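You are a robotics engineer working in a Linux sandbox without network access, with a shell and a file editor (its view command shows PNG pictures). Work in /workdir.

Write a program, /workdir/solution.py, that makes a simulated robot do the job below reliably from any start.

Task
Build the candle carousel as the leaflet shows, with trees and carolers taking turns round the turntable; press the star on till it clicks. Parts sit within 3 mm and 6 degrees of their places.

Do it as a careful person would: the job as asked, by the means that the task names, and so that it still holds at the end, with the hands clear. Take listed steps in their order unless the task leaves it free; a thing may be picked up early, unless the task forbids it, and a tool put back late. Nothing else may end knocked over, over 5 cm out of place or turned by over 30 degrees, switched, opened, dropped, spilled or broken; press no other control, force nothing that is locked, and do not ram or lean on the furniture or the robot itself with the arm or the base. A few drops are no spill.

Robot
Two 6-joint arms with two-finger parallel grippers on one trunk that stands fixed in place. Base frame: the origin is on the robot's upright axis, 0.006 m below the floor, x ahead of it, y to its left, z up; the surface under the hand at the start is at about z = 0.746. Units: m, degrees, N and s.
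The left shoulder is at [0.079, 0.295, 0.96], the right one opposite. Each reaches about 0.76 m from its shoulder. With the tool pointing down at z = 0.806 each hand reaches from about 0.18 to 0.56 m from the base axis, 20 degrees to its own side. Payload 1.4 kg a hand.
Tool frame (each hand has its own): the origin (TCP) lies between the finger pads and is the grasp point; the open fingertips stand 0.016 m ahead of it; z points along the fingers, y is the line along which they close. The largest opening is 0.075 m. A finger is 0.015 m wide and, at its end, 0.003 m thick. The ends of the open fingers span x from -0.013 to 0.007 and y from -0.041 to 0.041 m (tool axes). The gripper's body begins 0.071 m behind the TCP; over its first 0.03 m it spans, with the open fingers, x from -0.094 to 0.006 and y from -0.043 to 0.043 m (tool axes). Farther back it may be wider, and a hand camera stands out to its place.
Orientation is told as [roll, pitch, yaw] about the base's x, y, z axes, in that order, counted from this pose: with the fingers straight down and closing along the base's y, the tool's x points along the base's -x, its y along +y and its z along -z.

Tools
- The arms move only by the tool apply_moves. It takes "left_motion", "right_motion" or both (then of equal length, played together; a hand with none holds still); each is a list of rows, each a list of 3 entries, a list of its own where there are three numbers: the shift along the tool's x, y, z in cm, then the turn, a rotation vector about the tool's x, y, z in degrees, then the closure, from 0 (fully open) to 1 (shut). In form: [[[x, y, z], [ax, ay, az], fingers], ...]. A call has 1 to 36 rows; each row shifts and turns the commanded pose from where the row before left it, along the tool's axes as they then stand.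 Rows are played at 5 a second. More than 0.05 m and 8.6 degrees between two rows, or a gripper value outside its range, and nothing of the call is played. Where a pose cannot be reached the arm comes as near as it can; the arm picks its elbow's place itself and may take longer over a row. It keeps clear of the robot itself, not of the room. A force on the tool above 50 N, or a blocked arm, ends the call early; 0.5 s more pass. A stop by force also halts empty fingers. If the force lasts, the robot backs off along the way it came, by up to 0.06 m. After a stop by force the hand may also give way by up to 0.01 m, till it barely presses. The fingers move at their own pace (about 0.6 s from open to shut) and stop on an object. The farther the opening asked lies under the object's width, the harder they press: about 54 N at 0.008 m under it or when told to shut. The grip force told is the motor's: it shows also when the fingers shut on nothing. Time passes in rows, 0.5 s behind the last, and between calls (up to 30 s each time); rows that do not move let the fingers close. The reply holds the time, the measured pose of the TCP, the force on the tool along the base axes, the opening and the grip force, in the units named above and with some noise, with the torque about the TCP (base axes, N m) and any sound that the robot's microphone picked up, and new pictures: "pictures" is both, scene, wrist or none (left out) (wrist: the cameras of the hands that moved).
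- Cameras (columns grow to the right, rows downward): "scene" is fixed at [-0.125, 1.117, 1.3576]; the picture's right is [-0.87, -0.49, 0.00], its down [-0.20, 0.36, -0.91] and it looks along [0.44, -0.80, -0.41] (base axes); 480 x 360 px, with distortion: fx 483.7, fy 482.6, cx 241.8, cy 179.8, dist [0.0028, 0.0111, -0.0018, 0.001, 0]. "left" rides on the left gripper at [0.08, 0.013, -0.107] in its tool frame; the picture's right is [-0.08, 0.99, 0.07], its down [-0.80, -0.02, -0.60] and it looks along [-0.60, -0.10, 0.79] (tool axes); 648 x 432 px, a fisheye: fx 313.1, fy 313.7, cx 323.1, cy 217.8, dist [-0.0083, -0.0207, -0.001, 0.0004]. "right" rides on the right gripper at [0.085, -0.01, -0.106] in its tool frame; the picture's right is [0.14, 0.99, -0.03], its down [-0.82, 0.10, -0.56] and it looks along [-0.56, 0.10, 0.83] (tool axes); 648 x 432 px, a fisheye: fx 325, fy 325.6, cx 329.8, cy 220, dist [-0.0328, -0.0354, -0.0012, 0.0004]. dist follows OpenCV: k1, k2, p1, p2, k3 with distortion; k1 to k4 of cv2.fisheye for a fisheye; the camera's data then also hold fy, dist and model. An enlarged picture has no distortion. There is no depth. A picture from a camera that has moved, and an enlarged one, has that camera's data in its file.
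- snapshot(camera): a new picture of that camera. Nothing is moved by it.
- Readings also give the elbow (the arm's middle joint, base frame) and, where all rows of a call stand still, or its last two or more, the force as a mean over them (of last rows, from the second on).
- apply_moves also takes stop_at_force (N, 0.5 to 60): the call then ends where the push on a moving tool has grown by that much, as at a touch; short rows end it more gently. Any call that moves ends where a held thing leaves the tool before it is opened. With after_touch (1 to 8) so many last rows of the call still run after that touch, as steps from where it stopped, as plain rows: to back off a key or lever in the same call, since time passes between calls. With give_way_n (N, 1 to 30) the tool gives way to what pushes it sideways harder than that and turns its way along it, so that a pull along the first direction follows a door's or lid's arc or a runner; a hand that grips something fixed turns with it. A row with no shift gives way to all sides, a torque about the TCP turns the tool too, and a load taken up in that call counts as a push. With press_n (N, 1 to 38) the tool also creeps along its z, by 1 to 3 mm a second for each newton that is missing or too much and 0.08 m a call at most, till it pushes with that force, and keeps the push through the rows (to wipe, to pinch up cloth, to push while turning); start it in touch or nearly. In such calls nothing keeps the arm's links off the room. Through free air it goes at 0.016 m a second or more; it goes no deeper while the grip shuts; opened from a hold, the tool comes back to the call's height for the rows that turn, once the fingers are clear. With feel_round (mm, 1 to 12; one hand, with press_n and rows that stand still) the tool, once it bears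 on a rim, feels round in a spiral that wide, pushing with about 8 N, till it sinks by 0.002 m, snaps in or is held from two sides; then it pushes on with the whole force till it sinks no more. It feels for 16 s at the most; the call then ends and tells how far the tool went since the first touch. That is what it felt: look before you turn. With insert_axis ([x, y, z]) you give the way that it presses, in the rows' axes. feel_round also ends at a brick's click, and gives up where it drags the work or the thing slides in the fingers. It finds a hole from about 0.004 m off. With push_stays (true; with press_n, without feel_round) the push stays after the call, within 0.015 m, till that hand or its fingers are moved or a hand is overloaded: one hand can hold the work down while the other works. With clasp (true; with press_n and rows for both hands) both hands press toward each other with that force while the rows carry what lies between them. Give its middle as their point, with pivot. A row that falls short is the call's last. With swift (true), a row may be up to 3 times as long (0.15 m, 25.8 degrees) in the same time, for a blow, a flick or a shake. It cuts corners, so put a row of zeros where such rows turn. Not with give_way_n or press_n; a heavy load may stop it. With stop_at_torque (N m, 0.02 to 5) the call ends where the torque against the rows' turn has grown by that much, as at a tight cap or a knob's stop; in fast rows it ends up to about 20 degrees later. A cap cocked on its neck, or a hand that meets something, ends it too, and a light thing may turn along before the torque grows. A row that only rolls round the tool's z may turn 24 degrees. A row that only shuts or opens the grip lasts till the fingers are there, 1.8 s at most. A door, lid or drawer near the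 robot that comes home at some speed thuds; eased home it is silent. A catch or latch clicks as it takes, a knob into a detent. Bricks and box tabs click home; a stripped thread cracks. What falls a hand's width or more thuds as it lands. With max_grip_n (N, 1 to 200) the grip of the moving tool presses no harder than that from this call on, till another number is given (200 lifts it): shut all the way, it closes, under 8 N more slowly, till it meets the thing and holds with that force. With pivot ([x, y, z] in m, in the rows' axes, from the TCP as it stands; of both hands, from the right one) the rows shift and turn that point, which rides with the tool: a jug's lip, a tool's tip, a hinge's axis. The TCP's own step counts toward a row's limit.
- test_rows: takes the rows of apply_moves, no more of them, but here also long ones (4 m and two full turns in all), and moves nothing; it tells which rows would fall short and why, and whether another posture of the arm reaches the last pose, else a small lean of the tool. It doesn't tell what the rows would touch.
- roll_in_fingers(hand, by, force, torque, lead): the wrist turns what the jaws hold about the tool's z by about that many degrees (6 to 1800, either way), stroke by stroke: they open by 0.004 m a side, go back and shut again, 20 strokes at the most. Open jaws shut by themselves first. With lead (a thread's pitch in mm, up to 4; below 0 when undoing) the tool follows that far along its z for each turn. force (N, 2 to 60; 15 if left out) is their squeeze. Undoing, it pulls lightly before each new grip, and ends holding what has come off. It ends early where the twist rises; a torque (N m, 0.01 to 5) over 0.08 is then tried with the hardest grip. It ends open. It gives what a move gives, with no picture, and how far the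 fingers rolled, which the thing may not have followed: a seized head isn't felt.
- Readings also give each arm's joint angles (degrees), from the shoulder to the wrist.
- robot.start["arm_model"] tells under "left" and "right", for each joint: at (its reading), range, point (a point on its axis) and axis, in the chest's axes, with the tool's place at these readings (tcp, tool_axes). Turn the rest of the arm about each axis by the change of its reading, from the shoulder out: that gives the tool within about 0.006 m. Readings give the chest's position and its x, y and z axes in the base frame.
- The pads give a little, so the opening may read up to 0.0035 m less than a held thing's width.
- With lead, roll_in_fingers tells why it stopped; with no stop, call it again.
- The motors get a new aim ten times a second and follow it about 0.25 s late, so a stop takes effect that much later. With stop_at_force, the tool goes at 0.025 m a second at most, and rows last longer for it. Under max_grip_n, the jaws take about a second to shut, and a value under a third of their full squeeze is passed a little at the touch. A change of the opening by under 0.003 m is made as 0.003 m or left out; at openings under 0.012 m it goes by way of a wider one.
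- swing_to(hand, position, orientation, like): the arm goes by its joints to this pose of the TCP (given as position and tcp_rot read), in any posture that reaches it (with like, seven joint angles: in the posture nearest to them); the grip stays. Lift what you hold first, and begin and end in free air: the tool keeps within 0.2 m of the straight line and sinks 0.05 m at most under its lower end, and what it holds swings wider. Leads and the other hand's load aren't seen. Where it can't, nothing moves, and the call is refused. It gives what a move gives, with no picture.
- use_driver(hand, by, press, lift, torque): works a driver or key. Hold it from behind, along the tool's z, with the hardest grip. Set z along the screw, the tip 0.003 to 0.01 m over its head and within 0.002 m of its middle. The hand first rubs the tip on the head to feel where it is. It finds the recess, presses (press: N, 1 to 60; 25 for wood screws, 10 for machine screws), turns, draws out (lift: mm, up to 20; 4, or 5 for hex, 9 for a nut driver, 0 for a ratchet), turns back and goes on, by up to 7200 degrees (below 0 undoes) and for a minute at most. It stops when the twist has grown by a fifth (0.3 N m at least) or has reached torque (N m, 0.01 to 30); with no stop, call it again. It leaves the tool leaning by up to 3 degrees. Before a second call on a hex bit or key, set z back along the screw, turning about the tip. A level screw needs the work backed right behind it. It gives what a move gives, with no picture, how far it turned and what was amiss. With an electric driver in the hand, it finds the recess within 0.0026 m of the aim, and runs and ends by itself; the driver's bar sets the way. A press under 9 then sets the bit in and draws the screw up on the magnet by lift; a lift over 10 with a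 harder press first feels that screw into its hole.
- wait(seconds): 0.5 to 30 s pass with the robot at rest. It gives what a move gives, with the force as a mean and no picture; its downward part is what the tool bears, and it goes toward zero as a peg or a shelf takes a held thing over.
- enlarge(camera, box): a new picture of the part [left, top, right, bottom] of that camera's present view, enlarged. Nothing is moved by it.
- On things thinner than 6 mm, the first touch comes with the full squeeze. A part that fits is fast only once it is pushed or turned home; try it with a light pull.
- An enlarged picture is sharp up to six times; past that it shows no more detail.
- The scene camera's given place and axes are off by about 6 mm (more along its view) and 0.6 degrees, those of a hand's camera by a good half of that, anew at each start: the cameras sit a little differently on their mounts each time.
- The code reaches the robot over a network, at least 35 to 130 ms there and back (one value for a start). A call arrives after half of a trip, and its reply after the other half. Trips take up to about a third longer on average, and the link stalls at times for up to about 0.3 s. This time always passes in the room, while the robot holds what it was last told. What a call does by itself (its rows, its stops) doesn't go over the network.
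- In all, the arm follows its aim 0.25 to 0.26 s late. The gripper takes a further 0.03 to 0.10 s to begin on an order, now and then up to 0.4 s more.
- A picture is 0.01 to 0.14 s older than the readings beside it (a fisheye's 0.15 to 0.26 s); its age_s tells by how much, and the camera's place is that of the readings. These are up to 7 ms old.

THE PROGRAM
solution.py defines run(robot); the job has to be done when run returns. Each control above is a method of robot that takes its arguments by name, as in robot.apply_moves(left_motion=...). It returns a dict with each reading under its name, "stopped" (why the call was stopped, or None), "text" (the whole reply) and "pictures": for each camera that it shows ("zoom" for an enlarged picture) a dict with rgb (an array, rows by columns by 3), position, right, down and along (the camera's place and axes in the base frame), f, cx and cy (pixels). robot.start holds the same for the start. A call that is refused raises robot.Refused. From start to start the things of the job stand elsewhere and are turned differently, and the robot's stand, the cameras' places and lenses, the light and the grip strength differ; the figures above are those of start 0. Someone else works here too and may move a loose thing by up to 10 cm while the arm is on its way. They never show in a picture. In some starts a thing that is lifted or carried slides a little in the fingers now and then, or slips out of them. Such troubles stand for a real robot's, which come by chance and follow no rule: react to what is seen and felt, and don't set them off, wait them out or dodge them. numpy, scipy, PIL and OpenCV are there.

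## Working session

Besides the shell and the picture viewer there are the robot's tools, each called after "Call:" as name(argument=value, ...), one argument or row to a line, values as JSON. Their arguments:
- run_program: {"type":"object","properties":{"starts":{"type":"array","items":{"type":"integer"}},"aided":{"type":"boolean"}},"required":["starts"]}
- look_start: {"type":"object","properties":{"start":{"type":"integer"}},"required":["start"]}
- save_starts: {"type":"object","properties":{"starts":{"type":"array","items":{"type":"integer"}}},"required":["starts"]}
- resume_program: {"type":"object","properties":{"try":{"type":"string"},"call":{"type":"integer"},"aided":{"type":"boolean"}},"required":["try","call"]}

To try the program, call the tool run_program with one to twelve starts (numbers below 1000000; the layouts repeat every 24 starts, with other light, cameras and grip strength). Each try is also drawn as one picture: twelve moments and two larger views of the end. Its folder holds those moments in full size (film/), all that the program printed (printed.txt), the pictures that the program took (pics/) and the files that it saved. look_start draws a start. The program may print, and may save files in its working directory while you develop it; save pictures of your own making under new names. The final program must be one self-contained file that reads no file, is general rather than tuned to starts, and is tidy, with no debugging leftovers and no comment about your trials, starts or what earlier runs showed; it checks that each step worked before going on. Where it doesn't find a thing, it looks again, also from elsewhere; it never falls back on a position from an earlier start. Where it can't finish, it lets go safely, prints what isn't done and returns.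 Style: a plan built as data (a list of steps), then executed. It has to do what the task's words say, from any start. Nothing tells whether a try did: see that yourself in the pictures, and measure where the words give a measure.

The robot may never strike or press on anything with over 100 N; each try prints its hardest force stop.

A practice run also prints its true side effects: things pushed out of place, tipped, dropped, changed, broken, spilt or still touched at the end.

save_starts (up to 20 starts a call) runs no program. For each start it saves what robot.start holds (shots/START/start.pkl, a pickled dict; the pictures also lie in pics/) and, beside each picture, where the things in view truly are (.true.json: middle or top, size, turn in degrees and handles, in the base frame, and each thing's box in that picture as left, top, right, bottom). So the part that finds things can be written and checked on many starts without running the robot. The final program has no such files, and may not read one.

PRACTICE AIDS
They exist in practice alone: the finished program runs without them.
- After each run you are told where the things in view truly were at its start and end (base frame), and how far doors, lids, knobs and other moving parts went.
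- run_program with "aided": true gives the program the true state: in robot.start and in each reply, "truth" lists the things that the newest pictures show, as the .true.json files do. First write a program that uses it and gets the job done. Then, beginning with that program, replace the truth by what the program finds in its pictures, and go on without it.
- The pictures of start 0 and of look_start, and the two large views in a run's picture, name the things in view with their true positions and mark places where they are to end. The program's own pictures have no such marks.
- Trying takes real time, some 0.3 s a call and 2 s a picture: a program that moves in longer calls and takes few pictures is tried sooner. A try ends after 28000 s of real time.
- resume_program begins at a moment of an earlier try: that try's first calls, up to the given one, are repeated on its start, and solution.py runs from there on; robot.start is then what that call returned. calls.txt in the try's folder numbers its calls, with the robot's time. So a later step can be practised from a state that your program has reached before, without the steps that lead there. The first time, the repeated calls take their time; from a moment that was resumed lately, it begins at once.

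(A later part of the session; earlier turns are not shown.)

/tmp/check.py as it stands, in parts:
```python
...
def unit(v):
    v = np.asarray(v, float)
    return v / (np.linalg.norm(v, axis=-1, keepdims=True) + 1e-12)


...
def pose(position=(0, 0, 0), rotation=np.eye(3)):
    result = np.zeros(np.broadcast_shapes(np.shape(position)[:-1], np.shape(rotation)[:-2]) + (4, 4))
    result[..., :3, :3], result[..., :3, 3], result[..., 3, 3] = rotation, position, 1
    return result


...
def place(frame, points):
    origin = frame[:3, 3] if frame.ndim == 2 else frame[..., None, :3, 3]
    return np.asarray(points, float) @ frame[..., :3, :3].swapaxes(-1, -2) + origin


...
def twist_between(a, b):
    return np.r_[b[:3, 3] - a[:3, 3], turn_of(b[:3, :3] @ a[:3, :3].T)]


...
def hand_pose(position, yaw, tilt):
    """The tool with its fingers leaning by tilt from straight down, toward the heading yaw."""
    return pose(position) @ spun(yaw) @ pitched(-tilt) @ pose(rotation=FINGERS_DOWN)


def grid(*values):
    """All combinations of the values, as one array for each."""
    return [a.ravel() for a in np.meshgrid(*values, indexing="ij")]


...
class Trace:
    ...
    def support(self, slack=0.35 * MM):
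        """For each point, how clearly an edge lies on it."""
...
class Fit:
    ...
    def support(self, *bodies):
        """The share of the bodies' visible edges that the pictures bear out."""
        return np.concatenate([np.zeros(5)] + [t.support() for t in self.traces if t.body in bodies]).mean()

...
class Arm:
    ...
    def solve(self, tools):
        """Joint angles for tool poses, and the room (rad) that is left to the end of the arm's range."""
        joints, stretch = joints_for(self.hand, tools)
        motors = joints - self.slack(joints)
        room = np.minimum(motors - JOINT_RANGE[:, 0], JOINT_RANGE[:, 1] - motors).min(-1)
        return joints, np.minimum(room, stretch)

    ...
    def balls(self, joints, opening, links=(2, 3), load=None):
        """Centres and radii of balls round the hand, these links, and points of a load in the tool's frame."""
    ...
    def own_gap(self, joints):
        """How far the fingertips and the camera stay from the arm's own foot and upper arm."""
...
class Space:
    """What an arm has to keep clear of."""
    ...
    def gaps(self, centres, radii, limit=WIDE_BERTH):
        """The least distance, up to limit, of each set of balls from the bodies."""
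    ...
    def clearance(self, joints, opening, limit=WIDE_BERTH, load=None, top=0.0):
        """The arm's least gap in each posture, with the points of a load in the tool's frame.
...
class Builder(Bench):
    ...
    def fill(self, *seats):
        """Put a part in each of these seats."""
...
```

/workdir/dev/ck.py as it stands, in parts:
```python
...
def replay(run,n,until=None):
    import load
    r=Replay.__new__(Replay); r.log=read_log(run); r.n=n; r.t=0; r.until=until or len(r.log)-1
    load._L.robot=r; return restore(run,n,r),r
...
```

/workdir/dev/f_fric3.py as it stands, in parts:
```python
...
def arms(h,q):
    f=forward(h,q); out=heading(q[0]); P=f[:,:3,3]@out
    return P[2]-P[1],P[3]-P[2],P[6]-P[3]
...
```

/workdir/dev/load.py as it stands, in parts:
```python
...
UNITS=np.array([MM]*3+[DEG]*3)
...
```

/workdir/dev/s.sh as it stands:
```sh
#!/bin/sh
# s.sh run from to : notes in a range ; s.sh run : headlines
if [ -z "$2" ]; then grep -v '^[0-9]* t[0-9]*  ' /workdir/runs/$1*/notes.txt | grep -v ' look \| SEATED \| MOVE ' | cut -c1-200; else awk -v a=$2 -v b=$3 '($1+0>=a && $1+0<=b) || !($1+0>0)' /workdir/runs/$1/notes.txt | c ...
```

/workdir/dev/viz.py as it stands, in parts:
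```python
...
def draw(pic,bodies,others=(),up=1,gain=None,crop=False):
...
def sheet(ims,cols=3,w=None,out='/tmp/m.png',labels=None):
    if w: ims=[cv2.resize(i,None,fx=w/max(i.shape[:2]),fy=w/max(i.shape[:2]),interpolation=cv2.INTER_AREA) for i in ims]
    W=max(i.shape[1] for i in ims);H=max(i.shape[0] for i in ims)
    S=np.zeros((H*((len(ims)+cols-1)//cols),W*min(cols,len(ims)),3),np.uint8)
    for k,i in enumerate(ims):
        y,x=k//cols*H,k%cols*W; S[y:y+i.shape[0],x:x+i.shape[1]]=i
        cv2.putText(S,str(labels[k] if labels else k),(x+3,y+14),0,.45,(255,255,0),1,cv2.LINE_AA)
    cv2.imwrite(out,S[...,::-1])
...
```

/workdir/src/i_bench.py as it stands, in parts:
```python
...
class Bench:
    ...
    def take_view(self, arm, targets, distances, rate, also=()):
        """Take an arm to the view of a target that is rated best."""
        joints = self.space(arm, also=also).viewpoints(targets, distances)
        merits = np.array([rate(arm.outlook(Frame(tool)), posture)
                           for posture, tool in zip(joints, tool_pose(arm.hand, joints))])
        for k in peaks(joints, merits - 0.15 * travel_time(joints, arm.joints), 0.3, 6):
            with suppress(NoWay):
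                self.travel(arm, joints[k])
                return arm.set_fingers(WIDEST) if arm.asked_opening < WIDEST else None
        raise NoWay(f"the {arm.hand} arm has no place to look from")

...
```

```bash
cd /workdir/dev && cat > /tmp/r1.py <<'E'
from ck import *
import load as L
B,r=replay('029_start72',458,472)
ov=L.Space.viewpoints; orr=L.Space.route
def vp(s,t,d):
    j=ov(s,t,d); print('viewpoints',s.arm.hand,len(j)); return j
def rt(s,g,o,l=None):
    try: x=orr(s,g,o,l); print('route ok',s.arm.hand,len(x[0])); return x
    except NoWay as e: print('route',e); raise
L.Space.viewpoints=vp; L.Space.route=rt
of=L.Fit.settle; ims=[]
def st(s,*a):
    x=of(s,*a)
    if len(a)==6 and a[0]==4*MM and len(s.bodies)==1 and r.n>=472: ims.append([draw(p,s.bodies,s.others,up=2,crop=True) for p in s.pictures]); print([(len(t.points),round(t.support().mean(),2)) for t in s.traces], twist_between(B.arms[0].grasp,s.bodies[0].local)/UNITS)
    return x
L.Fit.settle=st
try: B.fill(*PLAN[9].seats)
except End: pass
sheet([i[0] for i in ims]+[i[1] for i in ims],4,300)
E
python - < /tmp/r1.py 2>&1 | tail -30
```

```text
458 t0 MOVE candle [-85.0 0.0 18.8] left 1.16 tilt 16.00 (44 54)
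route ok left 2
460 t686   near [2.2 -0.3 0.1 -0.0 0.2 0.0] ()
461 t686   close candle [-0.1 1.4 1.6 -0.0 -0.3 0.0] (0.96)
462 t688  approach [-0.1 0.1 1.2 0.1 -0.1 -0.1] [-0.1 0.1 1.2 0.1 -0.1 -0.1] open 38.00
463 t690  approach [-0.4 0.4 0.3 -0.1 0.0 -0.3] [-0.4 0.4 0.3 -0.1 0.0 -0.3] open 38.00
465 t692  approach [-0.5 1.0 -0.1 -0.1 -0.1 -0.2] [-0.5 0.1 0.1 0.1 0.1 -0.0] open 38.00
466 t694  closed 13.50 of 14.74 [-0.5 -0.1 -0.1 -0.0 0.1 0.0] [-0.2 0.7 0.5]
viewpoints right 0
467 t696   build 0 0.00 ([0.0 0.0 0.0 0.0 0.0 0.0] [0.0 0.0 0.0 0.0 0.0 0.0])
route ok right 1
route ok left 3
viewpoints right 0
472 t710   build 2 0.72 ([0.3 1.8 -2.0 0.3 -0.1 -0.1] [1.2 2.0 -2.1 0.3 -0.6 -0.0])
[(22, np.float64(0.48)), (9, np.float64(0.89))] [0.51 0.11 1.83 0.01 0.53 0.01]
[(19, np.float64(0.58)), (10, np.float64(0.8))] [ 0.39  0.01  2.25  0.05 -0.4   0.02]
[(20, np.float64(0.55)), (9, np.float64(0.89))] [ 0.12  0.04  1.9   0.06 -0.82  0.02]
[(30, np.float64(0.28)), (7, np.float64(0.43))] [ 3.81  0.17 -4.91  0.19  9.02  0.03]
[(45, np.float64(0.48))] [-29.19  -1.35 -17.52   0.76 -20.67   0.29]
[(57, np.float64(0.3)), (12, np.float64(0.35))] [25.12 -0.13  2.35 -0.07 20.83  0.  ]
[(26, np.float64(0.76))] [-22.05   0.02 -11.58   0.02 -25.77   0.01]
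[(54, np.float64(0.2)), (11, np.float64(0.3))] [32.35 -0.42  3.54 -0.   30.28  0.02]
472 t710   load (0.52 0.51 0.51 0.22 0.38 0.24 0.59 0.15) [-22.0 0.0 -11.6 0.0 -25.8 0.0]
```

View /tmp/m.png

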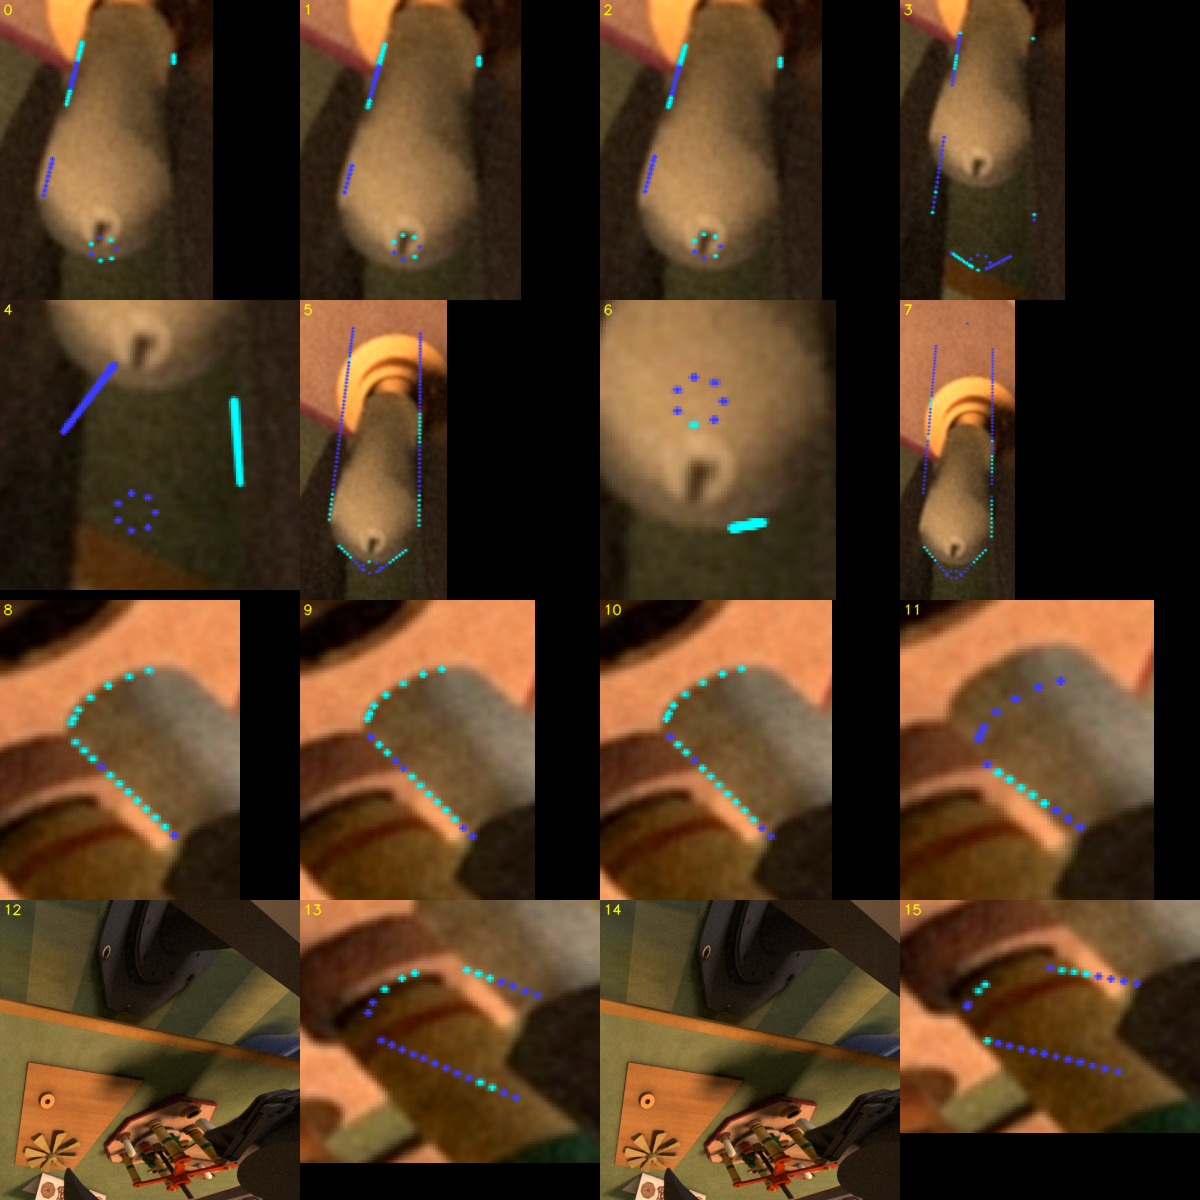

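```bash
cd /workdir/dev && cat ../src/c_shapes.py; cat > /tmp/r1.py <<'E'
from ck import *
import load as L
B,r=replay('029_start72',458,470)
ov=L.Space.viewpoints
def vp(s,targets,distances):
    targets = np.atleast_2d(targets); print(targets)
    index, yaw, tilt, distance = grid(range(len(targets)), SPINS, np.arange(-30, 71, 10) * DEG, distances)
    tools = hand_pose(targets[index], yaw, tilt)
    tools = tools @ pose(-place(s.arm.mount, np.outer(distance, unit([0, -0.3, 1]))))
    joints, room = s.arm.solve(tools); ok=room>.06; joints=joints[ok]; print(len(room),ok.sum())
    print('own',(s.arm.own_gap(joints)>.03).sum())
    for b,*_ in s.bodies:
        g=Space(s.arm,0,[b]).gaps(*s.arm.balls(joints,WIDEST))
        if (g<.03).any(): print(b.kind.name if b.kind else type(b.solids[0]).__name__,(g<.03).sum(),end='; ')
    c=s.clearance(joints,WIDEST); k=np.argsort(-c)[:8]; print(); print(np.c_[c[k]*1000,yaw[ok][k]/DEG,tilt[ok][k]/DEG,distance[ok][k]])
    return ov(s,targets,distances)
L.Space.viewpoints=vp; L.note=lambda *a:0
try: B.fill(*PLAN[9].seats)
except End: pass
E
python - < /tmp/r1.py 2>&1 | tail -30
```

```text
# ---------------------------------------------------------------- shapes

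SKIN = 0.03 * MM


def spaced(length, spacing):
    count = max(1, int(np.ceil(length / spacing)))
    return (np.arange(count) + 0.5) / count


def along_lines(starts, ends, spacing):
    """Evenly spaced points on line pieces, and the index of the piece that each lies on."""
    counts = np.maximum(1, np.ceil(norm(ends - starts) / spacing)).astype(int)
    index = np.repeat(np.arange(len(counts)), counts)
    share = (np.arange(len(index)) - (np.cumsum(counts) - counts)[index] + 0.5) / counts[index]
    return starts[index] + share[:, None] * (ends - starts)[index], index


class Turned:
    """A solid of revolution. Its profile of (radius, height) in mm runs outward, up and inward.

    A third entry of 0 marks a corner of the profile that shows no edge.
    """

    def __init__(self, profile, at=(0, 0, 0)):
        self.at = np.asarray(at, float) * MM
        self.profile = np.array([row[:2] for row in profile], float) * MM
        self.rings = [i for i, row in enumerate(profile) if row[0] > 0 and len(row) == 2]
        step = np.diff(self.profile, axis=0)
        self.normals = unit(step[:, ::-1] * [1, -1])
        heights = self.profile[:, 1]
        self.middle = self.at + UP * (heights.max() + heights.min()) / 2
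        self.extent = np.hypot(self.profile[:, 0].max(), np.ptp(heights) / 2)
        self.corners = self.at + np.concatenate([ring_of(16, radius) + UP * z for radius, z in self.profile])

    def outline(self, eye, spacing):
        """Points, directions and outward normals of the rings and of the outline seen from eye."""
        pieces = []
        for i in self.rings:
            radius, height = self.profile[i]
            angles = 2 * np.pi * spaced(2 * np.pi * radius, min(spacing, radius))
            lean = unit(self.normals[max(i - 1, 0):i + 1].sum(0))
            out = heading(angles)
            pieces.append((out * radius + UP * height, heading(angles + np.pi / 2), out * lean[0] + UP * lean[1]))
        eye = eye - self.at
        low, high, normals = self.profile[:-1], self.profile[1:], self.normals
        cosine = (low[:, 0] - normals[:, 1] * (eye[2] - low[:, 1]) / np.maximum(normals[:, 0], 1e-6))
        cosine = cosine / (norm(eye[:2]) + 1e-9)
        grazed = np.flatnonzero((normals[:, 0] > 0.05) & (np.abs(cosine) < 1))
        for side in (-1, 1) if len(grazed) else ():
            out = heading(np.arctan2(eye[1], eye[0]) + side * np.arccos(cosine[grazed]))
            starts, ends, outward = (out * a[grazed, :1] + UP * a[grazed, 1:] for a in (low, high, normals))
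            points, index = along_lines(starts, ends, spacing)
            pieces.append((points, unit(ends - starts)[index], outward[index]))
        points, directions, outward = (np.concatenate(a) for a in zip(*pieces))
        return points + self.at, directions, outward

    def hides(self, points, eye):
        start, way = (points - self.at)[:, None], (eye - points)[:, None]
        low, step = self.profile[:-1], np.diff(self.profile, axis=0)
        rise = np.where(np.abs(step[:, 1]) < 1e-6, 1e-6, step[:, 1])
        slope = step[:, 0] / rise
        radius, growth = low[:, 0] + slope * (start[..., 2] - low[:, 1]), slope * way[..., 2]
        a = (way[..., :2] ** 2).sum(-1) - growth ** 2 + 1e-15
        b = (start[..., :2] * way[..., :2]).sum(-1) - radius * growth
        square = b * b - a * ((start[..., :2] ** 2).sum(-1) - radius ** 2)
        hidden = np.zeros(len(points), bool)
        for sign in (-1, 1):
            share = (-b + sign * np.sqrt(np.maximum(square, 0))) / a
            level = (start[..., 2] + share * way[..., 2] - low[:, 1]) / rise
            hidden |= ((square > 0) & (share > 0) & (share < 1) & (level >= 0) & (level <= 1)).any(1)
        return hidden

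    def distance(self, points):
        """Distance from the solid with its holes filled; below zero inside it."""
        local = points - self.at
        radius, height = norm(local[:, :2])[:, None], local[:, 2:]
        outer = self.normals[:, 0] > 0.05
        low, high = self.profile[:-1][outer], self.profile[1:][outer]
        level = np.clip((height - low[:, 1]) / (high[:, 1] - low[:, 1]), 0, 1)
        aside = radius - (low[:, 0] + level * (high[:, 0] - low[:, 0]))
        beyond = np.maximum(low[:, 1] - height, height - high[:, 1])
        outside = np.hypot(np.maximum(aside, 0), np.maximum(beyond, 0))
        return np.where(outside > 0, outside, aside).min(1)


class Block:
    """The convex solid round some corners, given in mm. No edges show at the corners whose indices are in buried."""

    def __init__(self, corners, buried=()):
        self.corners = corners = np.asarray(corners, float) * MM
        hull = ConvexHull(corners)
        self.planes = hull.equations[np.unique(hull.equations.round(6), axis=0, return_index=True)[1]]
        edges = {}
        for face, others in enumerate(hull.neighbors):
            for other in others:
                ends = tuple(sorted(set(hull.simplices[face]) & set(hull.simplices[other])))
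                if hull.equations[face, :3] @ hull.equations[other, :3] < 0.97 and set(buried).isdisjoint(ends):
                    edges[ends] = unit(hull.equations[face, :3] + hull.equations[other, :3])
        self.edges = corners[np.array(sorted(edges))]
        self.outward = np.array([edges[ends] for ends in sorted(edges)])
        self.middle = (corners.max(0) + corners.min(0)) / 2
        self.extent = norm(corners - self.middle).max()

    def outline(self, eye, spacing):
        points, index = along_lines(self.edges[:, 0], self.edges[:, 1], spacing)
        return points, unit(self.edges[:, 1] - self.edges[:, 0])[index], self.outward[index]

    def hides(self, points, eye):
        gap = points @ self.planes[:, :3].T + self.planes[:, 3]
        rate = (eye - points) @ self.planes[:, :3].T + 1e-15
        enter = np.where(rate < 0, -gap / rate, 0).max(1)
        leave = np.where(rate > 0, -gap / rate, 1).min(1)
        return np.maximum(enter, 0) < np.minimum(leave, 1)

    def distance(self, points):
        return (points @ self.planes[:, :3].T + self.planes[:, 3]).max(1)


class Balls:
    """Balls that stand for something bulky; centres and radii in m."""

    def __init__(self, centres, radii):
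        self.centres, self.radii = centres, radii
        self.corners = np.r_[centres - radii[:, None], centres + radii[:, None]]
        self.middle = centres.mean(0)
        self.extent = (norm(centres - self.middle) + radii).max()

    def hides(self, points, eye):
        way = self.centres - eye
        along = np.clip(unit(points - eye) @ way.T, 0, norm(points - eye)[:, None])
        beside = (way ** 2).sum(1) - 2 * along * (unit(points - eye) @ way.T) + along ** 2
        return (beside < self.radii ** 2).any(1)

    def distance(self, points):
        return (cdist(points, self.centres) - self.radii).min(1)


def slab(outline, low, high, frame=None, buried=()):
    corners = np.array([(x, y, z) for z in (low, high) for x, y, *_ in outline], float)
    return Block(corners if frame is None else place(frame, corners), buried)


def box(x, y, z, frame=None):
    return slab(list(itertools.product(x, y)), *z, frame)


def ring_of(count, radius, first=0.0):
    return radius * heading(first + 2 * np.pi * np.arange(count) / count)


class Frame:
    """A pose that may ride on another one."""

    def __init__(self, local=None, parent=None):
        self.local, self.parent = pose() if local is None else local, parent

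    @property
    def world(self):
        return self.local if self.parent is None else self.parent.world @ self.local

    @world.setter
    def world(self, value):
        self.local = value if self.parent is None else inverse(self.parent.world) @ value

    @property
    def position(self):
        return self.world[:3, 3]

    def ride_on(self, parent):
        world = self.world
        self.parent, self.world = parent, world

    def chain(self):
        return [self] + ([] if self.parent is None else self.parent.chain())


class Body(Frame):
    """Solids at a pose, enlarged by scale."""

    def __init__(self, kind, solids, scale=1.0, local=None, parent=None):
        super().__init__(local, parent)
        self.kind, self.solids, self.scale = kind, solids, scale
        self.corners = np.concatenate([solid.corners for solid in solids])

    @property
    def middle(self):
        return place(self.world, (self.corners.max(0) + self.corners.min(0)) / 2 * self.scale)

    def point(self, local_mm):
        return place(self.world, np.asarray(local_mm, float) * MM * self.scale)

    def hull(self):
        return place(self.world, self.corners * self.scale)

    def own(self, points):
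        return place(inverse(self.world), points) / self.scale

    def outline(self, eye, spacing):
        eye, frame = self.own(eye), self.world
        pieces = [solid.outline(eye, spacing / self.scale) for solid in self.solids]
        points, directions, outward = (np.concatenate(a) for a in zip(*pieces))
        return place(frame, points * self.scale), directions @ frame[:3, :3].T, outward @ frame[:3, :3].T

    def hides(self, points, eye):
        points, eye = self.own(points), self.own(eye)
        rays, hidden = unit(points - eye), np.zeros(len(points), bool)
        for solid in self.solids:
            way = solid.middle - eye
            near = ~hidden & (way @ way - (rays @ way) ** 2 < (solid.extent + MM) ** 2)
            if near.any():
                hidden[near] = solid.hides(points[near], eye)
        return hidden

    def distance(self, points, limits):
        """Distances of points from the body, cut off at their limits."""
        points, result = self.own(points), limits.copy()
        for solid in self.solids:
            near = np.flatnonzero(((points - solid.middle) ** 2).sum(1) < (solid.extent + result / self.scale) ** 2)
            for first in range(0, len(near), 10000):
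                some = near[first:first + 10000]
                result[some] = np.minimum(result[some], solid.distance(points[some]) * self.scale)
        return result

    def bounds(self, margin):
        return self.hull().min(0) - margin, self.hull().max(0) + margin

    def skeleton(self):
        """A few points, in its own frame, that stand for the body."""
        points = np.concatenate([solid.outline(np.ones(3), 8 * MM)[0] for solid in self.solids]) * self.scale
        return points[peaks(points, norm(points - points.mean(0)), 12 * MM, 90)]
[[ 0.33 -0.04  0.78]]
792 323
own 316
fan 1; cross 161; pillar 18; pillar 73; tree 26; tree 2; caroler 7; caroler 12; pillar 6; pillar 103; spindle 100; candle 5; Balls 316; Balls 313; Balls 13; Balls 223; Balls 316; Balls 25; Balls 218; Balls 305; Block 55; 
[[ 22.66 120.    30.     0.34]
 [ 17.81  75.    60.     0.34]
 [ 14.51  90.    50.     0.34]
 [ 11.86 105.    40.     0.34]
 [  7.38  90.    70.     0.27]
 [  7.38  75.    70.     0.27]
 [  6.38 105.    70.     0.21]
 [  3.6   15.    50.     0.34]]
[[ 0.33 -0.04  0.78]]
792 326
own 319
fan 1; cross 161; pillar 17; pillar 73; tree 26; tree 2; caroler 7; caroler 12; pillar 6; pillar 104; spindle 100; candle 86; candle 5; Balls 319; Balls 316; Balls 319; Balls 319; Balls 319; Balls 319; Balls 308; Balls 308; Balls 308; Balls 308; Block 55; Balls 318; 
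[[ 22.66 120.    30.     0.34]
 [ 17.81  75.    60.     0.34]
 [ 14.21  90.    50.     0.34]
 [ 11.17 105.    40.     0.34]
 [  8.09 300.   -30.     0.34]
 [  7.38  90.    70.     0.27]
 [  7.38  75.    70.     0.27]
 [  6.3  105.    70.     0.21]]
```

```bash
cd /workdir && grep "load ([0-9.]* " runs/02[5-9]*/notes.txt | sed 's/runs.//; s/.notes.txt//; s/_start/ /' | cut -c1-150 | awk '{ if (length($0)>0) print }' | grep -v "^029 65\|^029 72" | head -90
```

```text
026 55:154 t233   load (0.48 0.43 0.43 0.44 0.43 0.45 0.23 0.24) [-1.0 -0.3 0.3 0.0 -0.2 0.0]
026 55:157 t236   load (0.57 0.52 0.54 0.52 0.54 0.15 0.20 0.13) [-0.1 -0.0 0.1 0.0 -0.1 -0.0]
026 55:163 t241   load (0.41 0.37 0.41 0.15 0.28 0.21 0.18 0.18) [-0.8 0.1 0.1 -0.2 -1.1 0.0]
026 55:218 t313   load (0.56 0.51 0.54 0.50 0.21 0.26 0.25 0.19) [0.1 0.1 -0.1 -0.3 0.0 -0.0]
026 55:239 t344   load (0.58 0.53 0.52 0.53 0.17 0.54 0.22 0.15) [-0.3 0.1 0.1 -0.0 -0.4 0.0]
026 55:328 t453   load (0.58 0.53 0.54 0.52 0.15 0.55 0.16 0.28) [0.3 -0.2 0.4 -0.2 0.6 0.2]
026 55:596 t865   load (0.48 0.45 0.44 0.46 0.44 0.45 0.26 0.38 0.46 0.46 0.33 0.46 0.25 0.46 0.35 0.45 0.41 0.50 0.23 0.14 0.42 0.46 0.07 0.32 0.46 0
026 55:599 t870   load (0.46 0.42 0.41 0.41 0.42 0.42 0.41 0.42 0.43 0.41 0.25 0.41 0.42 0.20 0.28 0.40 0.26 0.38 0.29 0.41 0.43 0.25 0.17 0.41 0.19 0
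026 55:602 t874   load (0.46 0.42 0.42 0.42 0.42 0.45 0.43 0.42 0.24 0.42 0.27 0.43 0.41 0.13 0.28 0.43 0.24 0.40 0.34 0.41 0.14 0.14 0.12 0.45 0.14 0
026 55:605 t880   load (0.49 0.44 0.44 0.44 0.43 0.43 0.44 0.43 0.45 0.45 0.35 0.44 0.44 0.21 0.19 0.18 0.25 0.26 0.29 0.43 0.16 0.24 0.31 0.44 0.14 0
026 56:138 t317   load (0.58 0.51 0.50 0.53 0.52 0.54 0.31 0.14) [-0.0 0.2 -0.0 -0.2 -0.2 0.0]
026 56:164 t353   load (0.52 0.46 0.47 0.48 0.28 0.18 0.29 0.17) [-0.1 0.1 0.1 -0.2 0.1 0.0]
026 56:231 t445   load (0.57 0.50 0.34 0.52 0.10 0.23 0.17 0.10) [0.6 -0.5 -2.2 -0.0 -0.2 0.1]
026 56:237 t450   load (0.54 0.49 0.49 0.49 0.13 0.49 0.17 0.19) [-0.4 -0.1 0.1 0.1 -0.4 -0.0]
026 56:247 t460   load (0.55 0.50 0.50 0.50 0.19 0.35 0.16 0.15) [-0.1 -0.1 -0.1 0.0 -0.1 -0.0]
026 56:250 t464   load (0.57 0.52 0.38 0.52 0.45 0.52 0.17 0.22) [0.2 -0.0 -0.1 0.0 0.4 0.0]
026 56:267 t491   load (0.48 0.44 0.44 0.29 0.21 0.34 0.13 0.19) [2.3 -0.9 -1.3 0.2 1.9 0.0]
026 56:270 t494   load (0.53 0.47 0.36 0.49 0.19 0.28 0.17 0.32) [-1.1 0.1 -0.3 -0.0 -0.7 -0.0]
026 56:274 t497   load (0.54 0.49 0.49 0.48 0.20 0.28 0.17 0.28) [-0.2 -0.1 -0.2 0.1 -0.1 -0.0]
026 56:294 t523   load (0.56 0.51 0.50 0.51 0.23 0.39 0.09 0.14) [0.5 -1.0 -0.8 0.3 0.2 -0.1]
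026 56:297 t526   load (0.57 0.52 0.53 0.52 0.21 0.48 0.16 0.14) [-0.2 0.1 0.0 -0.1 -0.1 0.0]
026 56:317 t551   load (0.54 0.50 0.37 0.43 0.19 0.17 0.10 0.15) [0.3 -1.3 0.7 0.6 0.4 -0.2]
026 56:320 t554   load (0.55 0.51 0.37 0.46 0.19 0.27 0.28 0.15) [0.5 0.1 -0.6 -0.1 -0.1 0.0]
026 56:432 t699   load (0.60 0.54 0.31 0.51 0.05 0.18 0.03 0.14) [-0.7 0.1 -3.0 -0.1 0.6 0.0]
026 56:459 t734   load (0.19 0.07 0.54 0.42 0.24 0.20 0.24 0.13) [0.4 -0.3 -1.3 0.1 -0.4 0.1]
026 56:476 t763   load (0.64 0.63 0.25 0.63 0.51 0.57 0.56 0.35) [1.4 -0.3 0.8 -0.4 2.0 -0.1]
026 56:482 t769   load (0.55 0.42 0.37 0.48 0.54 0.29 0.27 0.28) [-2.0 -0.2 -0.5 0.1 -1.6 0.0]
026 56:577 t943   load (0.50 0.38 0.36 0.50 0.29 0.37 0.41 0.33 0.47 0.48 0.24 0.45 0.18 0.41 0.13 0.27 0.21 0.39 0.12 0.19 0.41 0.31 0.17 0.12 0.10 0
026 56:580 t948   load (0.47 0.42 0.43 0.41 0.26 0.42 0.45 0.42 0.29 0.41 0.25 0.21 0.43 0.42 0.31 0.25 0.42 0.30 0.46 0.43 0.46 0.46 0.38 0.29 0.16 0
026 56:586 t956   load (0.46 0.43 0.42 0.42 0.41 0.36 0.19 0.24 0.17 0.32 0.39 0.30 0.28 0.20 0.22 0.19 0.20 0.50 0.17 0.15 0.21 0.23 0.21 0.13 0.13 0
026 57:138 t194   load (0.55 0.50 0.50 0.50 0.39 0.25 0.19 0.09) [-0.4 0.4 0.2 -0.4 -0.3 0.2]
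026 57:214 t321   load (0.57 0.53 0.52 0.52 0.52 0.52 0.25 0.14) [0.3 0.1 -0.2 -0.2 0.3 0.2]
026 57:217 t324   load (0.54 0.51 0.49 0.30 0.46 0.25 0.24 0.13) [-0.2 -0.1 0.2 0.1 -0.1 -0.1]
026 57:260 t382   load (0.55 0.50 0.46 0.47 0.50 0.21 0.09 0.15) [-1.3 -0.2 -0.2 -0.2 0.0 0.3]
026 57:263 t384   load (0.58 0.53 0.52 0.53 0.53 0.14 0.27 0.14) [0.0 -0.1 0.2 0.1 0.1 -0.0]
026 57:266 t388   load (0.56 0.51 0.51 0.37 0.24 0.21 0.20 0.15) [0.0 -0.1 0.0 0.0 -0.0 -0.0]
026 57:271 t392   load (0.56 0.51 0.51 0.51 0.51 0.14 0.26 0.13) [-0.0 0.1 -0.1 0.0 -0.0 -0.0]
026 57:274 t397   load (0.56 0.51 0.50 0.35 0.25 0.22 0.20 0.14) [0.1 -0.1 0.0 0.0 0.1 -0.0]
026 57:281 t403   load (0.59 0.53 0.53 0.54 0.53 0.14 0.23 0.13) [0.0 0.0 -0.0 -0.0 0.0 0.0]
026 57:599 t824   load (0.52 0.47 0.46 0.45 0.47 0.44 0.44 0.36 0.45 0.46 0.43 0.26 0.33 0.18 0.16 0.12 0.37 0.28 0.11 0.29 0.36 0.21 0.20 0.15 0.15 0
026 57:602 t829   load (0.52 0.47 0.48 0.42 0.46 0.47 0.39 0.41 0.43 0.30 0.20 0.26 0.30 0.36 0.26 0.26 0.13 0.28 0.35 0.16 0.43 0.35 0.28 0.25 0.12 0
026 58:102 t151   load (0.57 0.52 0.52 0.49 0.22 0.44 0.20 0.18) [0.2 0.2 -0.2 -0.3 0.1 0.0]
026 58:105 t153   load (0.56 0.51 0.50 0.50 0.50 0.38 0.20 0.22) [-0.1 0.0 0.1 -0.1 0.1 0.0]
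026 58:215 t299   load (0.53 0.48 0.48 0.39 0.24 0.29 0.21 0.17) [1.2 -0.2 -0.2 -0.2 0.1 0.1]
026 58:218 t302   load (0.54 0.51 0.51 0.51 0.23 0.32 0.15 0.23) [-0.6 -0.2 0.1 0.1 -0.3 -0.0]
026 58:241 t331   load (0.58 0.53 0.53 0.54 0.26 0.10 0.24 0.16) [-0.1 -0.0 0.0 0.0 -0.2 -0.0]
026 58:410 t544   load (0.59 0.61 0.45 0.55 0.36 0.21 0.38 0.07) [1.2 -0.0 -4.2 0.1 -0.5 -0.0]
026 59:136 t232   load (0.52 0.47 0.27 0.27 0.27 0.12 0.28 0.20) [-0.0 -0.1 -0.1 -0.0 -0.0 0.0]
026 59:155 t261   load (0.53 0.48 0.48 0.49 0.15 0.49 0.25 0.12) [0.4 -0.0 2.3 0.0 0.2 0.0]
026 59:158 t264   load (0.54 0.49 0.49 0.22 0.16 0.18 0.21 0.18) [0.2 -0.1 -0.2 0.1 -0.1 0.0]
026 59:161 t266   load (0.50 0.45 0.24 0.45 0.23 0.15 0.22 0.12) [0.4 0.2 -0.6 -0.3 -0.0 -0.0]
026 59:206 t327   load (0.58 0.53 0.53 0.51 0.21 0.20 0.27 0.18) [-0.1 -0.0 0.1 -0.0 0.0 0.0]
026 59:209 t329   load (0.56 0.51 0.52 0.52 0.21 0.26 0.25 0.15) [0.0 -0.0 0.0 0.0 0.0 -0.0]
026 59:500 t739   load (0.50 0.52 0.28 0.50 0.50 0.55) [5.7 1.3 -4.5 -0.6 5.9 2.4]
026 60:99 t161   load (0.55 0.51 0.51 0.50 0.29 0.50 0.19 0.18) [-0.1 -0.0 0.2 0.1 0.1 -0.0]
026 60:166 t258   load (0.57 0.52 0.52 0.53 0.51 0.53 0.21 0.19) [-1.9 -0.2 3.2 0.1 0.6 0.0]
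026 60:169 t261   load (0.56 0.52 0.52 0.51 0.06 0.39 0.11 0.17) [-0.0 0.1 0.0 -0.0 0.0 -0.0]
026 60:172 t264   load (0.46 0.41 0.19 0.20 0.20 0.22 0.22 0.15) [0.1 0.1 -0.0 -0.2 0.0 -0.1]
026 60:247 t356   load (0.58 0.54 0.54 0.56 0.20 0.21 0.23 0.20) [-0.4 -0.0 -0.1 0.0 -0.3 -0.0]
026 60:399 t563   load (0.63 0.51 0.59 0.35 0.40 0.33 0.06 0.32) [-0.6 -0.0 -0.1 0.5 -0.8 0.1]
026 60:402 t566   load (0.64 0.62 0.56 0.65) [0.8 -0.2 -1.0 0.1 0.2 0.1]
028 63:87 t162   load (0.52 0.48 0.48 0.39 0.46 0.47 0.46 0.39 0.47 0.38 0.39 0.39 0.46 0.07 0.38 0.38 0.41 0.35 0.38 0.48 0.06 0.06 0.38 0.39 0.05 0.
028 63:152 t244   load (0.50 0.38 0.46 0.37 0.44 0.38 0.20 0.22) [0.4 -0.1 -1.1 0.2 -0.4 -0.1]
028 63:180 t279   load (0.55 0.50 0.50 0.52 0.50 0.51 0.24 0.11) [-0.4 0.1 0.1 -0.1 -0.7 0.0]
028 63:185 t284   load (0.53 0.48 0.50 0.48 0.24 0.49 0.26 0.16) [0.1 0.0 -0.1 -0.0 0.1 0.0]
028 63:305 t452   load (0.55 0.50 0.36 0.51 0.18 0.25 0.26 0.19) [-0.0 0.3 -0.1 -0.2 0.1 0.1]
028 63:558 t827   load (0.39 0.34 0.34 0.34 0.32 0.35 0.38 0.32 0.14 0.32 0.34 0.14 0.27 0.39 0.34 0.24 0.34 0.19 0.27 0.28 0.13 0.30 0.21 0.09 0.32 0
028 63:563 t835   load (0.34 0.30 0.24 0.32 0.28 0.24 0.30 0.31 0.26 0.26 0.31 0.33 0.31 0.27 0.24 0.32 0.31 0.21 0.25 0.21 0.24 0.27 0.25 0.08 0.08 0
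028 63:566 t841   load (0.32 0.29 0.28 0.28 0.27 0.29 0.34 0.24 0.28 0.28 0.19 0.23 0.20 0.27 0.24 0.17 0.27 0.18 0.29 0.19 0.25 0.21 0.14 0.17 0.22 0
028 63:573 t851   load (0.34 0.31 0.28 0.32 0.29 0.30 0.29 0.11 0.25 0.30 0.10 0.29 0.28 0.29 0.09 0.31 0.28 0.25 0.30 0.26 0.24 0.27 0.26 0.27 0.13 0
028 63:579 t860   load (0.40 0.29 0.29 0.28 0.35 0.29 0.35 0.33 0.29 0.29 0.28 0.30 0.22 0.27 0.30 0.33 0.26 0.16 0.17 0.30 0.29 0.27 0.27 0.29 0.29 0
028 63:583 t866   load (0.37 0.34 0.31 0.31 0.29 0.24 0.28 0.32 0.24 0.28 0.20 0.32 0.31 0.26 0.27 0.31 0.31 0.26 0.28 0.30 0.25 0.28 0.27 0.24 0.20 0
028 63:586 t871   load (0.45 0.41 0.38 0.31 0.36 0.39 0.39 0.38 0.37 0.40 0.27 0.30 0.28 0.13 0.21 0.28 0.13 0.26 0.29 0.30 0.37 0.33 0.21 0.15 0.10 0
028 63:589 t880   load (0.36 0.31 0.29 0.33 0.30 0.31 0.29 0.33 0.24 0.32 0.09 0.15 0.22 0.18 0.18 0.16 0.13 0.22 0.19 0.24 0.15 0.10 0.12 0.09 0.12 0
028 64:139 t228   load (0.51 0.50 0.49 0.50 0.37 0.47 0.31 0.18) [-0.4 0.5 -0.6 -0.6 -1.0 0.2]
028 64:213 t327   load (0.57 0.52 0.53 0.54 0.25 0.55 0.19 0.16) [-0.5 0.2 -0.1 -0.1 -0.5 -0.0]
028 64:283 t421   load (0.57 0.52 0.53 0.48 0.23 0.21 0.16 0.10) [0.9 0.3 -1.0 -0.1 0.7 0.1]
028 64:560 t810   load (0.49 0.45 0.45 0.45 0.44 0.44 0.47 0.44 0.45 0.44 0.29 0.42 0.43 0.43 0.29 0.16 0.46 0.09 0.43 0.44 0.45 0.33 0.16 0.21 0.34 0
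028 64:563 t815   load (0.51 0.45 0.43 0.46 0.45 0.42 0.44 0.45 0.42 0.43 0.45 0.16 0.15 0.21 0.32 0.20 0.43 0.18 0.09 0.14 0.40 0.25 0.20 0.24 0.13 0
028 67:178 t264   load (0.56 0.50 0.49 0.50 0.20 0.12 0.14 0.25) [0.0 -0.0 0.1 0.0 0.2 0.0]
028 67:613 t829   load (0.51 0.45 0.52 0.44 0.45 0.46 0.38 0.41 0.51 0.44 0.28 0.21 0.12 0.51 0.24 0.43 0.33 0.34 0.12 0.33 0.51 0.46 0.16 0.37 0.18 0
028 69:201 t326   load (0.52 0.49 0.46 0.51 0.54 0.14 0.24 0.12) [-0.4 -0.0 0.2 0.0 -0.9 -0.0]
028 69:224 t357   load (0.55 0.50 0.50 0.48 0.32 0.17 0.14 0.15) [0.2 0.2 0.5 -0.1 0.0 0.0]
028 69:229 t362   load (0.57 0.52 0.52 0.53 0.22 0.20 0.21 0.14) [-0.2 -0.3 -0.4 0.1 -0.0 -0.1]
028 69:280 t427   load (0.58 0.53 0.34 0.53 0.52 0.19 0.24 0.25) [-0.1 -0.1 0.2 0.0 -0.1 -0.0]
028 69:300 t455   load (0.58 0.54 0.43 0.43 0.35 0.26 0.26 0.13) [-1.3 -0.1 0.9 -0.3 -0.8 0.2]
028 69:525 t788   load (0.44 0.40 0.42 0.39 0.41 0.39 0.41 0.41 0.39 0.39 0.43 0.03 0.41 0.29 0.41 0.06 0.40 0.11 0.41 0.41 0.29 0.17 0.41 0.26 0.15 0
028 69:528 t793   load (0.53 0.48 0.46 0.45 0.48 0.48 0.46 0.45 0.46 0.46 0.46 0.23 0.28 0.12 0.23 0.24 0.46 0.06 0.49 0.21 0.34 0.13 0.45 0.23 0.25 0
028 70:142 t263   load (0.57 0.52 0.52 0.53 0.16 0.16 0.20 0.13) [-0.4 0.0 -1.0 -0.1 -0.3 -0.0]
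028 70:152 t272   load (0.55 0.50 0.50 0.49 0.20 0.49 0.21 0.14) [-0.0 0.0 -0.0 -0.1 -0.1 -0.0]
```

```bash
cd /workdir && sh dev/s.sh 029_start71 455 518 140 | grep -v " build \| approach " | head -70
```

```text
456 t666   load (0.62 0.59 0.03 0.42 0.38 0.32 0.37 0.52) [-0.3 0.0 -0.1 -0.0 -0.3 -0.0]
456 t666  lined up [2.4 2.9 -6.2 -0.3 0.1 0.5]
459 t672   load (0.59 0.55 0.20 0.47 0.30 0.31 0.38 0.48) [0.4 -0.1 0.1 0.0 0.5 0.0]
459 t672  home 2.50 [2.2 2.4 -22.8 -0.8 1.1 1.1]
460 t674  bring [1.4 2.0 -3.4 -0.4 0.6 0.8] [1.4 2.0 -3.4 -0.4 0.6 0.8] [-1.2 -1.5 4.3]
464 t678  bring [1.5 2.2 -7.4 -0.3 0.5 0.6] [1.4 2.2 -7.4 -0.3 0.5 0.6] [-1.9 -0.5 5.3]
466 t678   load (0.55 0.53 0.20 0.46 0.49 0.36 0.44 0.41) [-0.4 -0.0 0.2 0.0 -0.2 0.0]
466 t678  lined up [1.9 2.6 -6.0 -0.1 0.3 0.5]
470 t684  bring [1.8 2.8 -6.2 -0.1 0.3 0.6] [1.8 2.5 -6.1 -0.2 0.3 0.5] [-1.5 -0.2 4.0]
472 t684   load (0.66) [0.3 0.1 -0.4 -0.1 -0.2 -0.0]
472 t684  lined up [1.7 2.7 -6.5 0.0 0.2 0.5]
476 t689  bring [1.5 2.7 -6.5 0.1 0.3 0.4] [1.4 2.7 -6.5 0.1 0.3 0.4] [-1.3 -0.1 3.8]
478 t689   load (0.66) [0.1 -0.1 -0.0 0.1 0.0 0.0]
478 t689  lined up [1.6 2.6 -6.5 -0.1 0.2 0.4]
482 t694  bring [1.6 2.8 -6.6 -0.2 0.2 0.5] [1.3 2.9 -6.5 -0.0 0.4 0.4] [-2.4 -2.5 6.2]
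484 t694   load (0.57 0.50 0.03 0.55 0.41 0.41 0.36 0.45) [0.0 -0.0 0.2 0.0 0.1 0.0]
484 t694  lined up [1.4 2.6 -6.3 -0.2 0.4 0.4]
487 t700   load (0.63 0.58 0.53 0.54 0.38 0.39 0.35 0.45) [-0.1 0.1 -0.3 -0.0 -0.3 -0.0]
487 t700  home 2.50 [1.5 2.8 -23.0 -0.5 1.1 1.0]
488 t702  bring [1.0 1.8 -3.8 -0.4 0.4 0.6] [1.0 1.8 -3.8 -0.4 0.4 0.6] [-1.5 0.2 4.0]
492 t706  bring [0.9 2.0 -7.9 -0.2 0.5 0.3] [0.5 2.2 -8.0 -0.3 0.4 0.4] [-0.6 -0.3 4.9]
494 t706   load (0.73) [0.4 -0.1 0.3 -0.0 0.5 0.0]
494 t706  lined up [0.3 2.2 -6.4 -0.6 0.7 0.4]
498 t711  bring [0.3 2.1 -6.5 -0.6 0.7 0.4] [0.1 1.8 -6.4 -0.6 0.7 0.4] [-0.3 -0.7 3.6]
500 t711   load (0.58 0.55 0.20 0.50 0.32 0.28 0.30 0.34) [-0.3 -0.0 0.1 0.0 -0.2 0.0]
500 t711  lined up [0.1 2.2 -6.2 -0.5 0.6 0.4]
504 t716  bring [0.0 2.2 -6.2 -0.5 0.6 0.3] [-0.1 2.1 -6.2 -0.5 0.6 0.3] [-0.7 -0.4 3.9]
506 t716   load (0.66) [0.1 0.1 -0.4 -0.0 -0.2 -0.0]
506 t716  lined up [-0.1 2.2 -6.7 -0.3 0.5 0.3]
510 t722  bring [-0.2 2.3 -6.6 -0.3 0.5 0.4] [-0.3 2.1 -6.6 -0.4 0.6 0.4] [-0.9 -0.9 4.3]
512 t722   load (0.65) [-0.1 0.0 0.1 -0.1 0.0 -0.0]
512 t722  lined up [-0.3 2.1 -6.5 -0.2 0.6 0.4]
515 t728   load (0.60 0.54 0.20 0.39 0.42 0.52 0.33 0.37) [-0.0 -0.1 0.2 0.1 0.1 0.1]
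515 t728  home 3.50 [-2.8 -2.6 -9.7 -0.8 0.7 -0.1]
516 t730  bring [-0.6 -0.4 4.1 -0.6 -0.0 0.1] [-0.6 -0.4 4.1 -0.6 -0.0 0.1] [0.9 -1.8 -0.9]
517 t732  bring [-0.6 0.7 5.5 -0.1 0.0 -0.0] [-0.6 0.7 5.5 -0.1 0.0 -0.0] [0.2 -0.1 -0.4]
517 t732 TROUBLE stand the candles in the cups : the candle did not go in 
```

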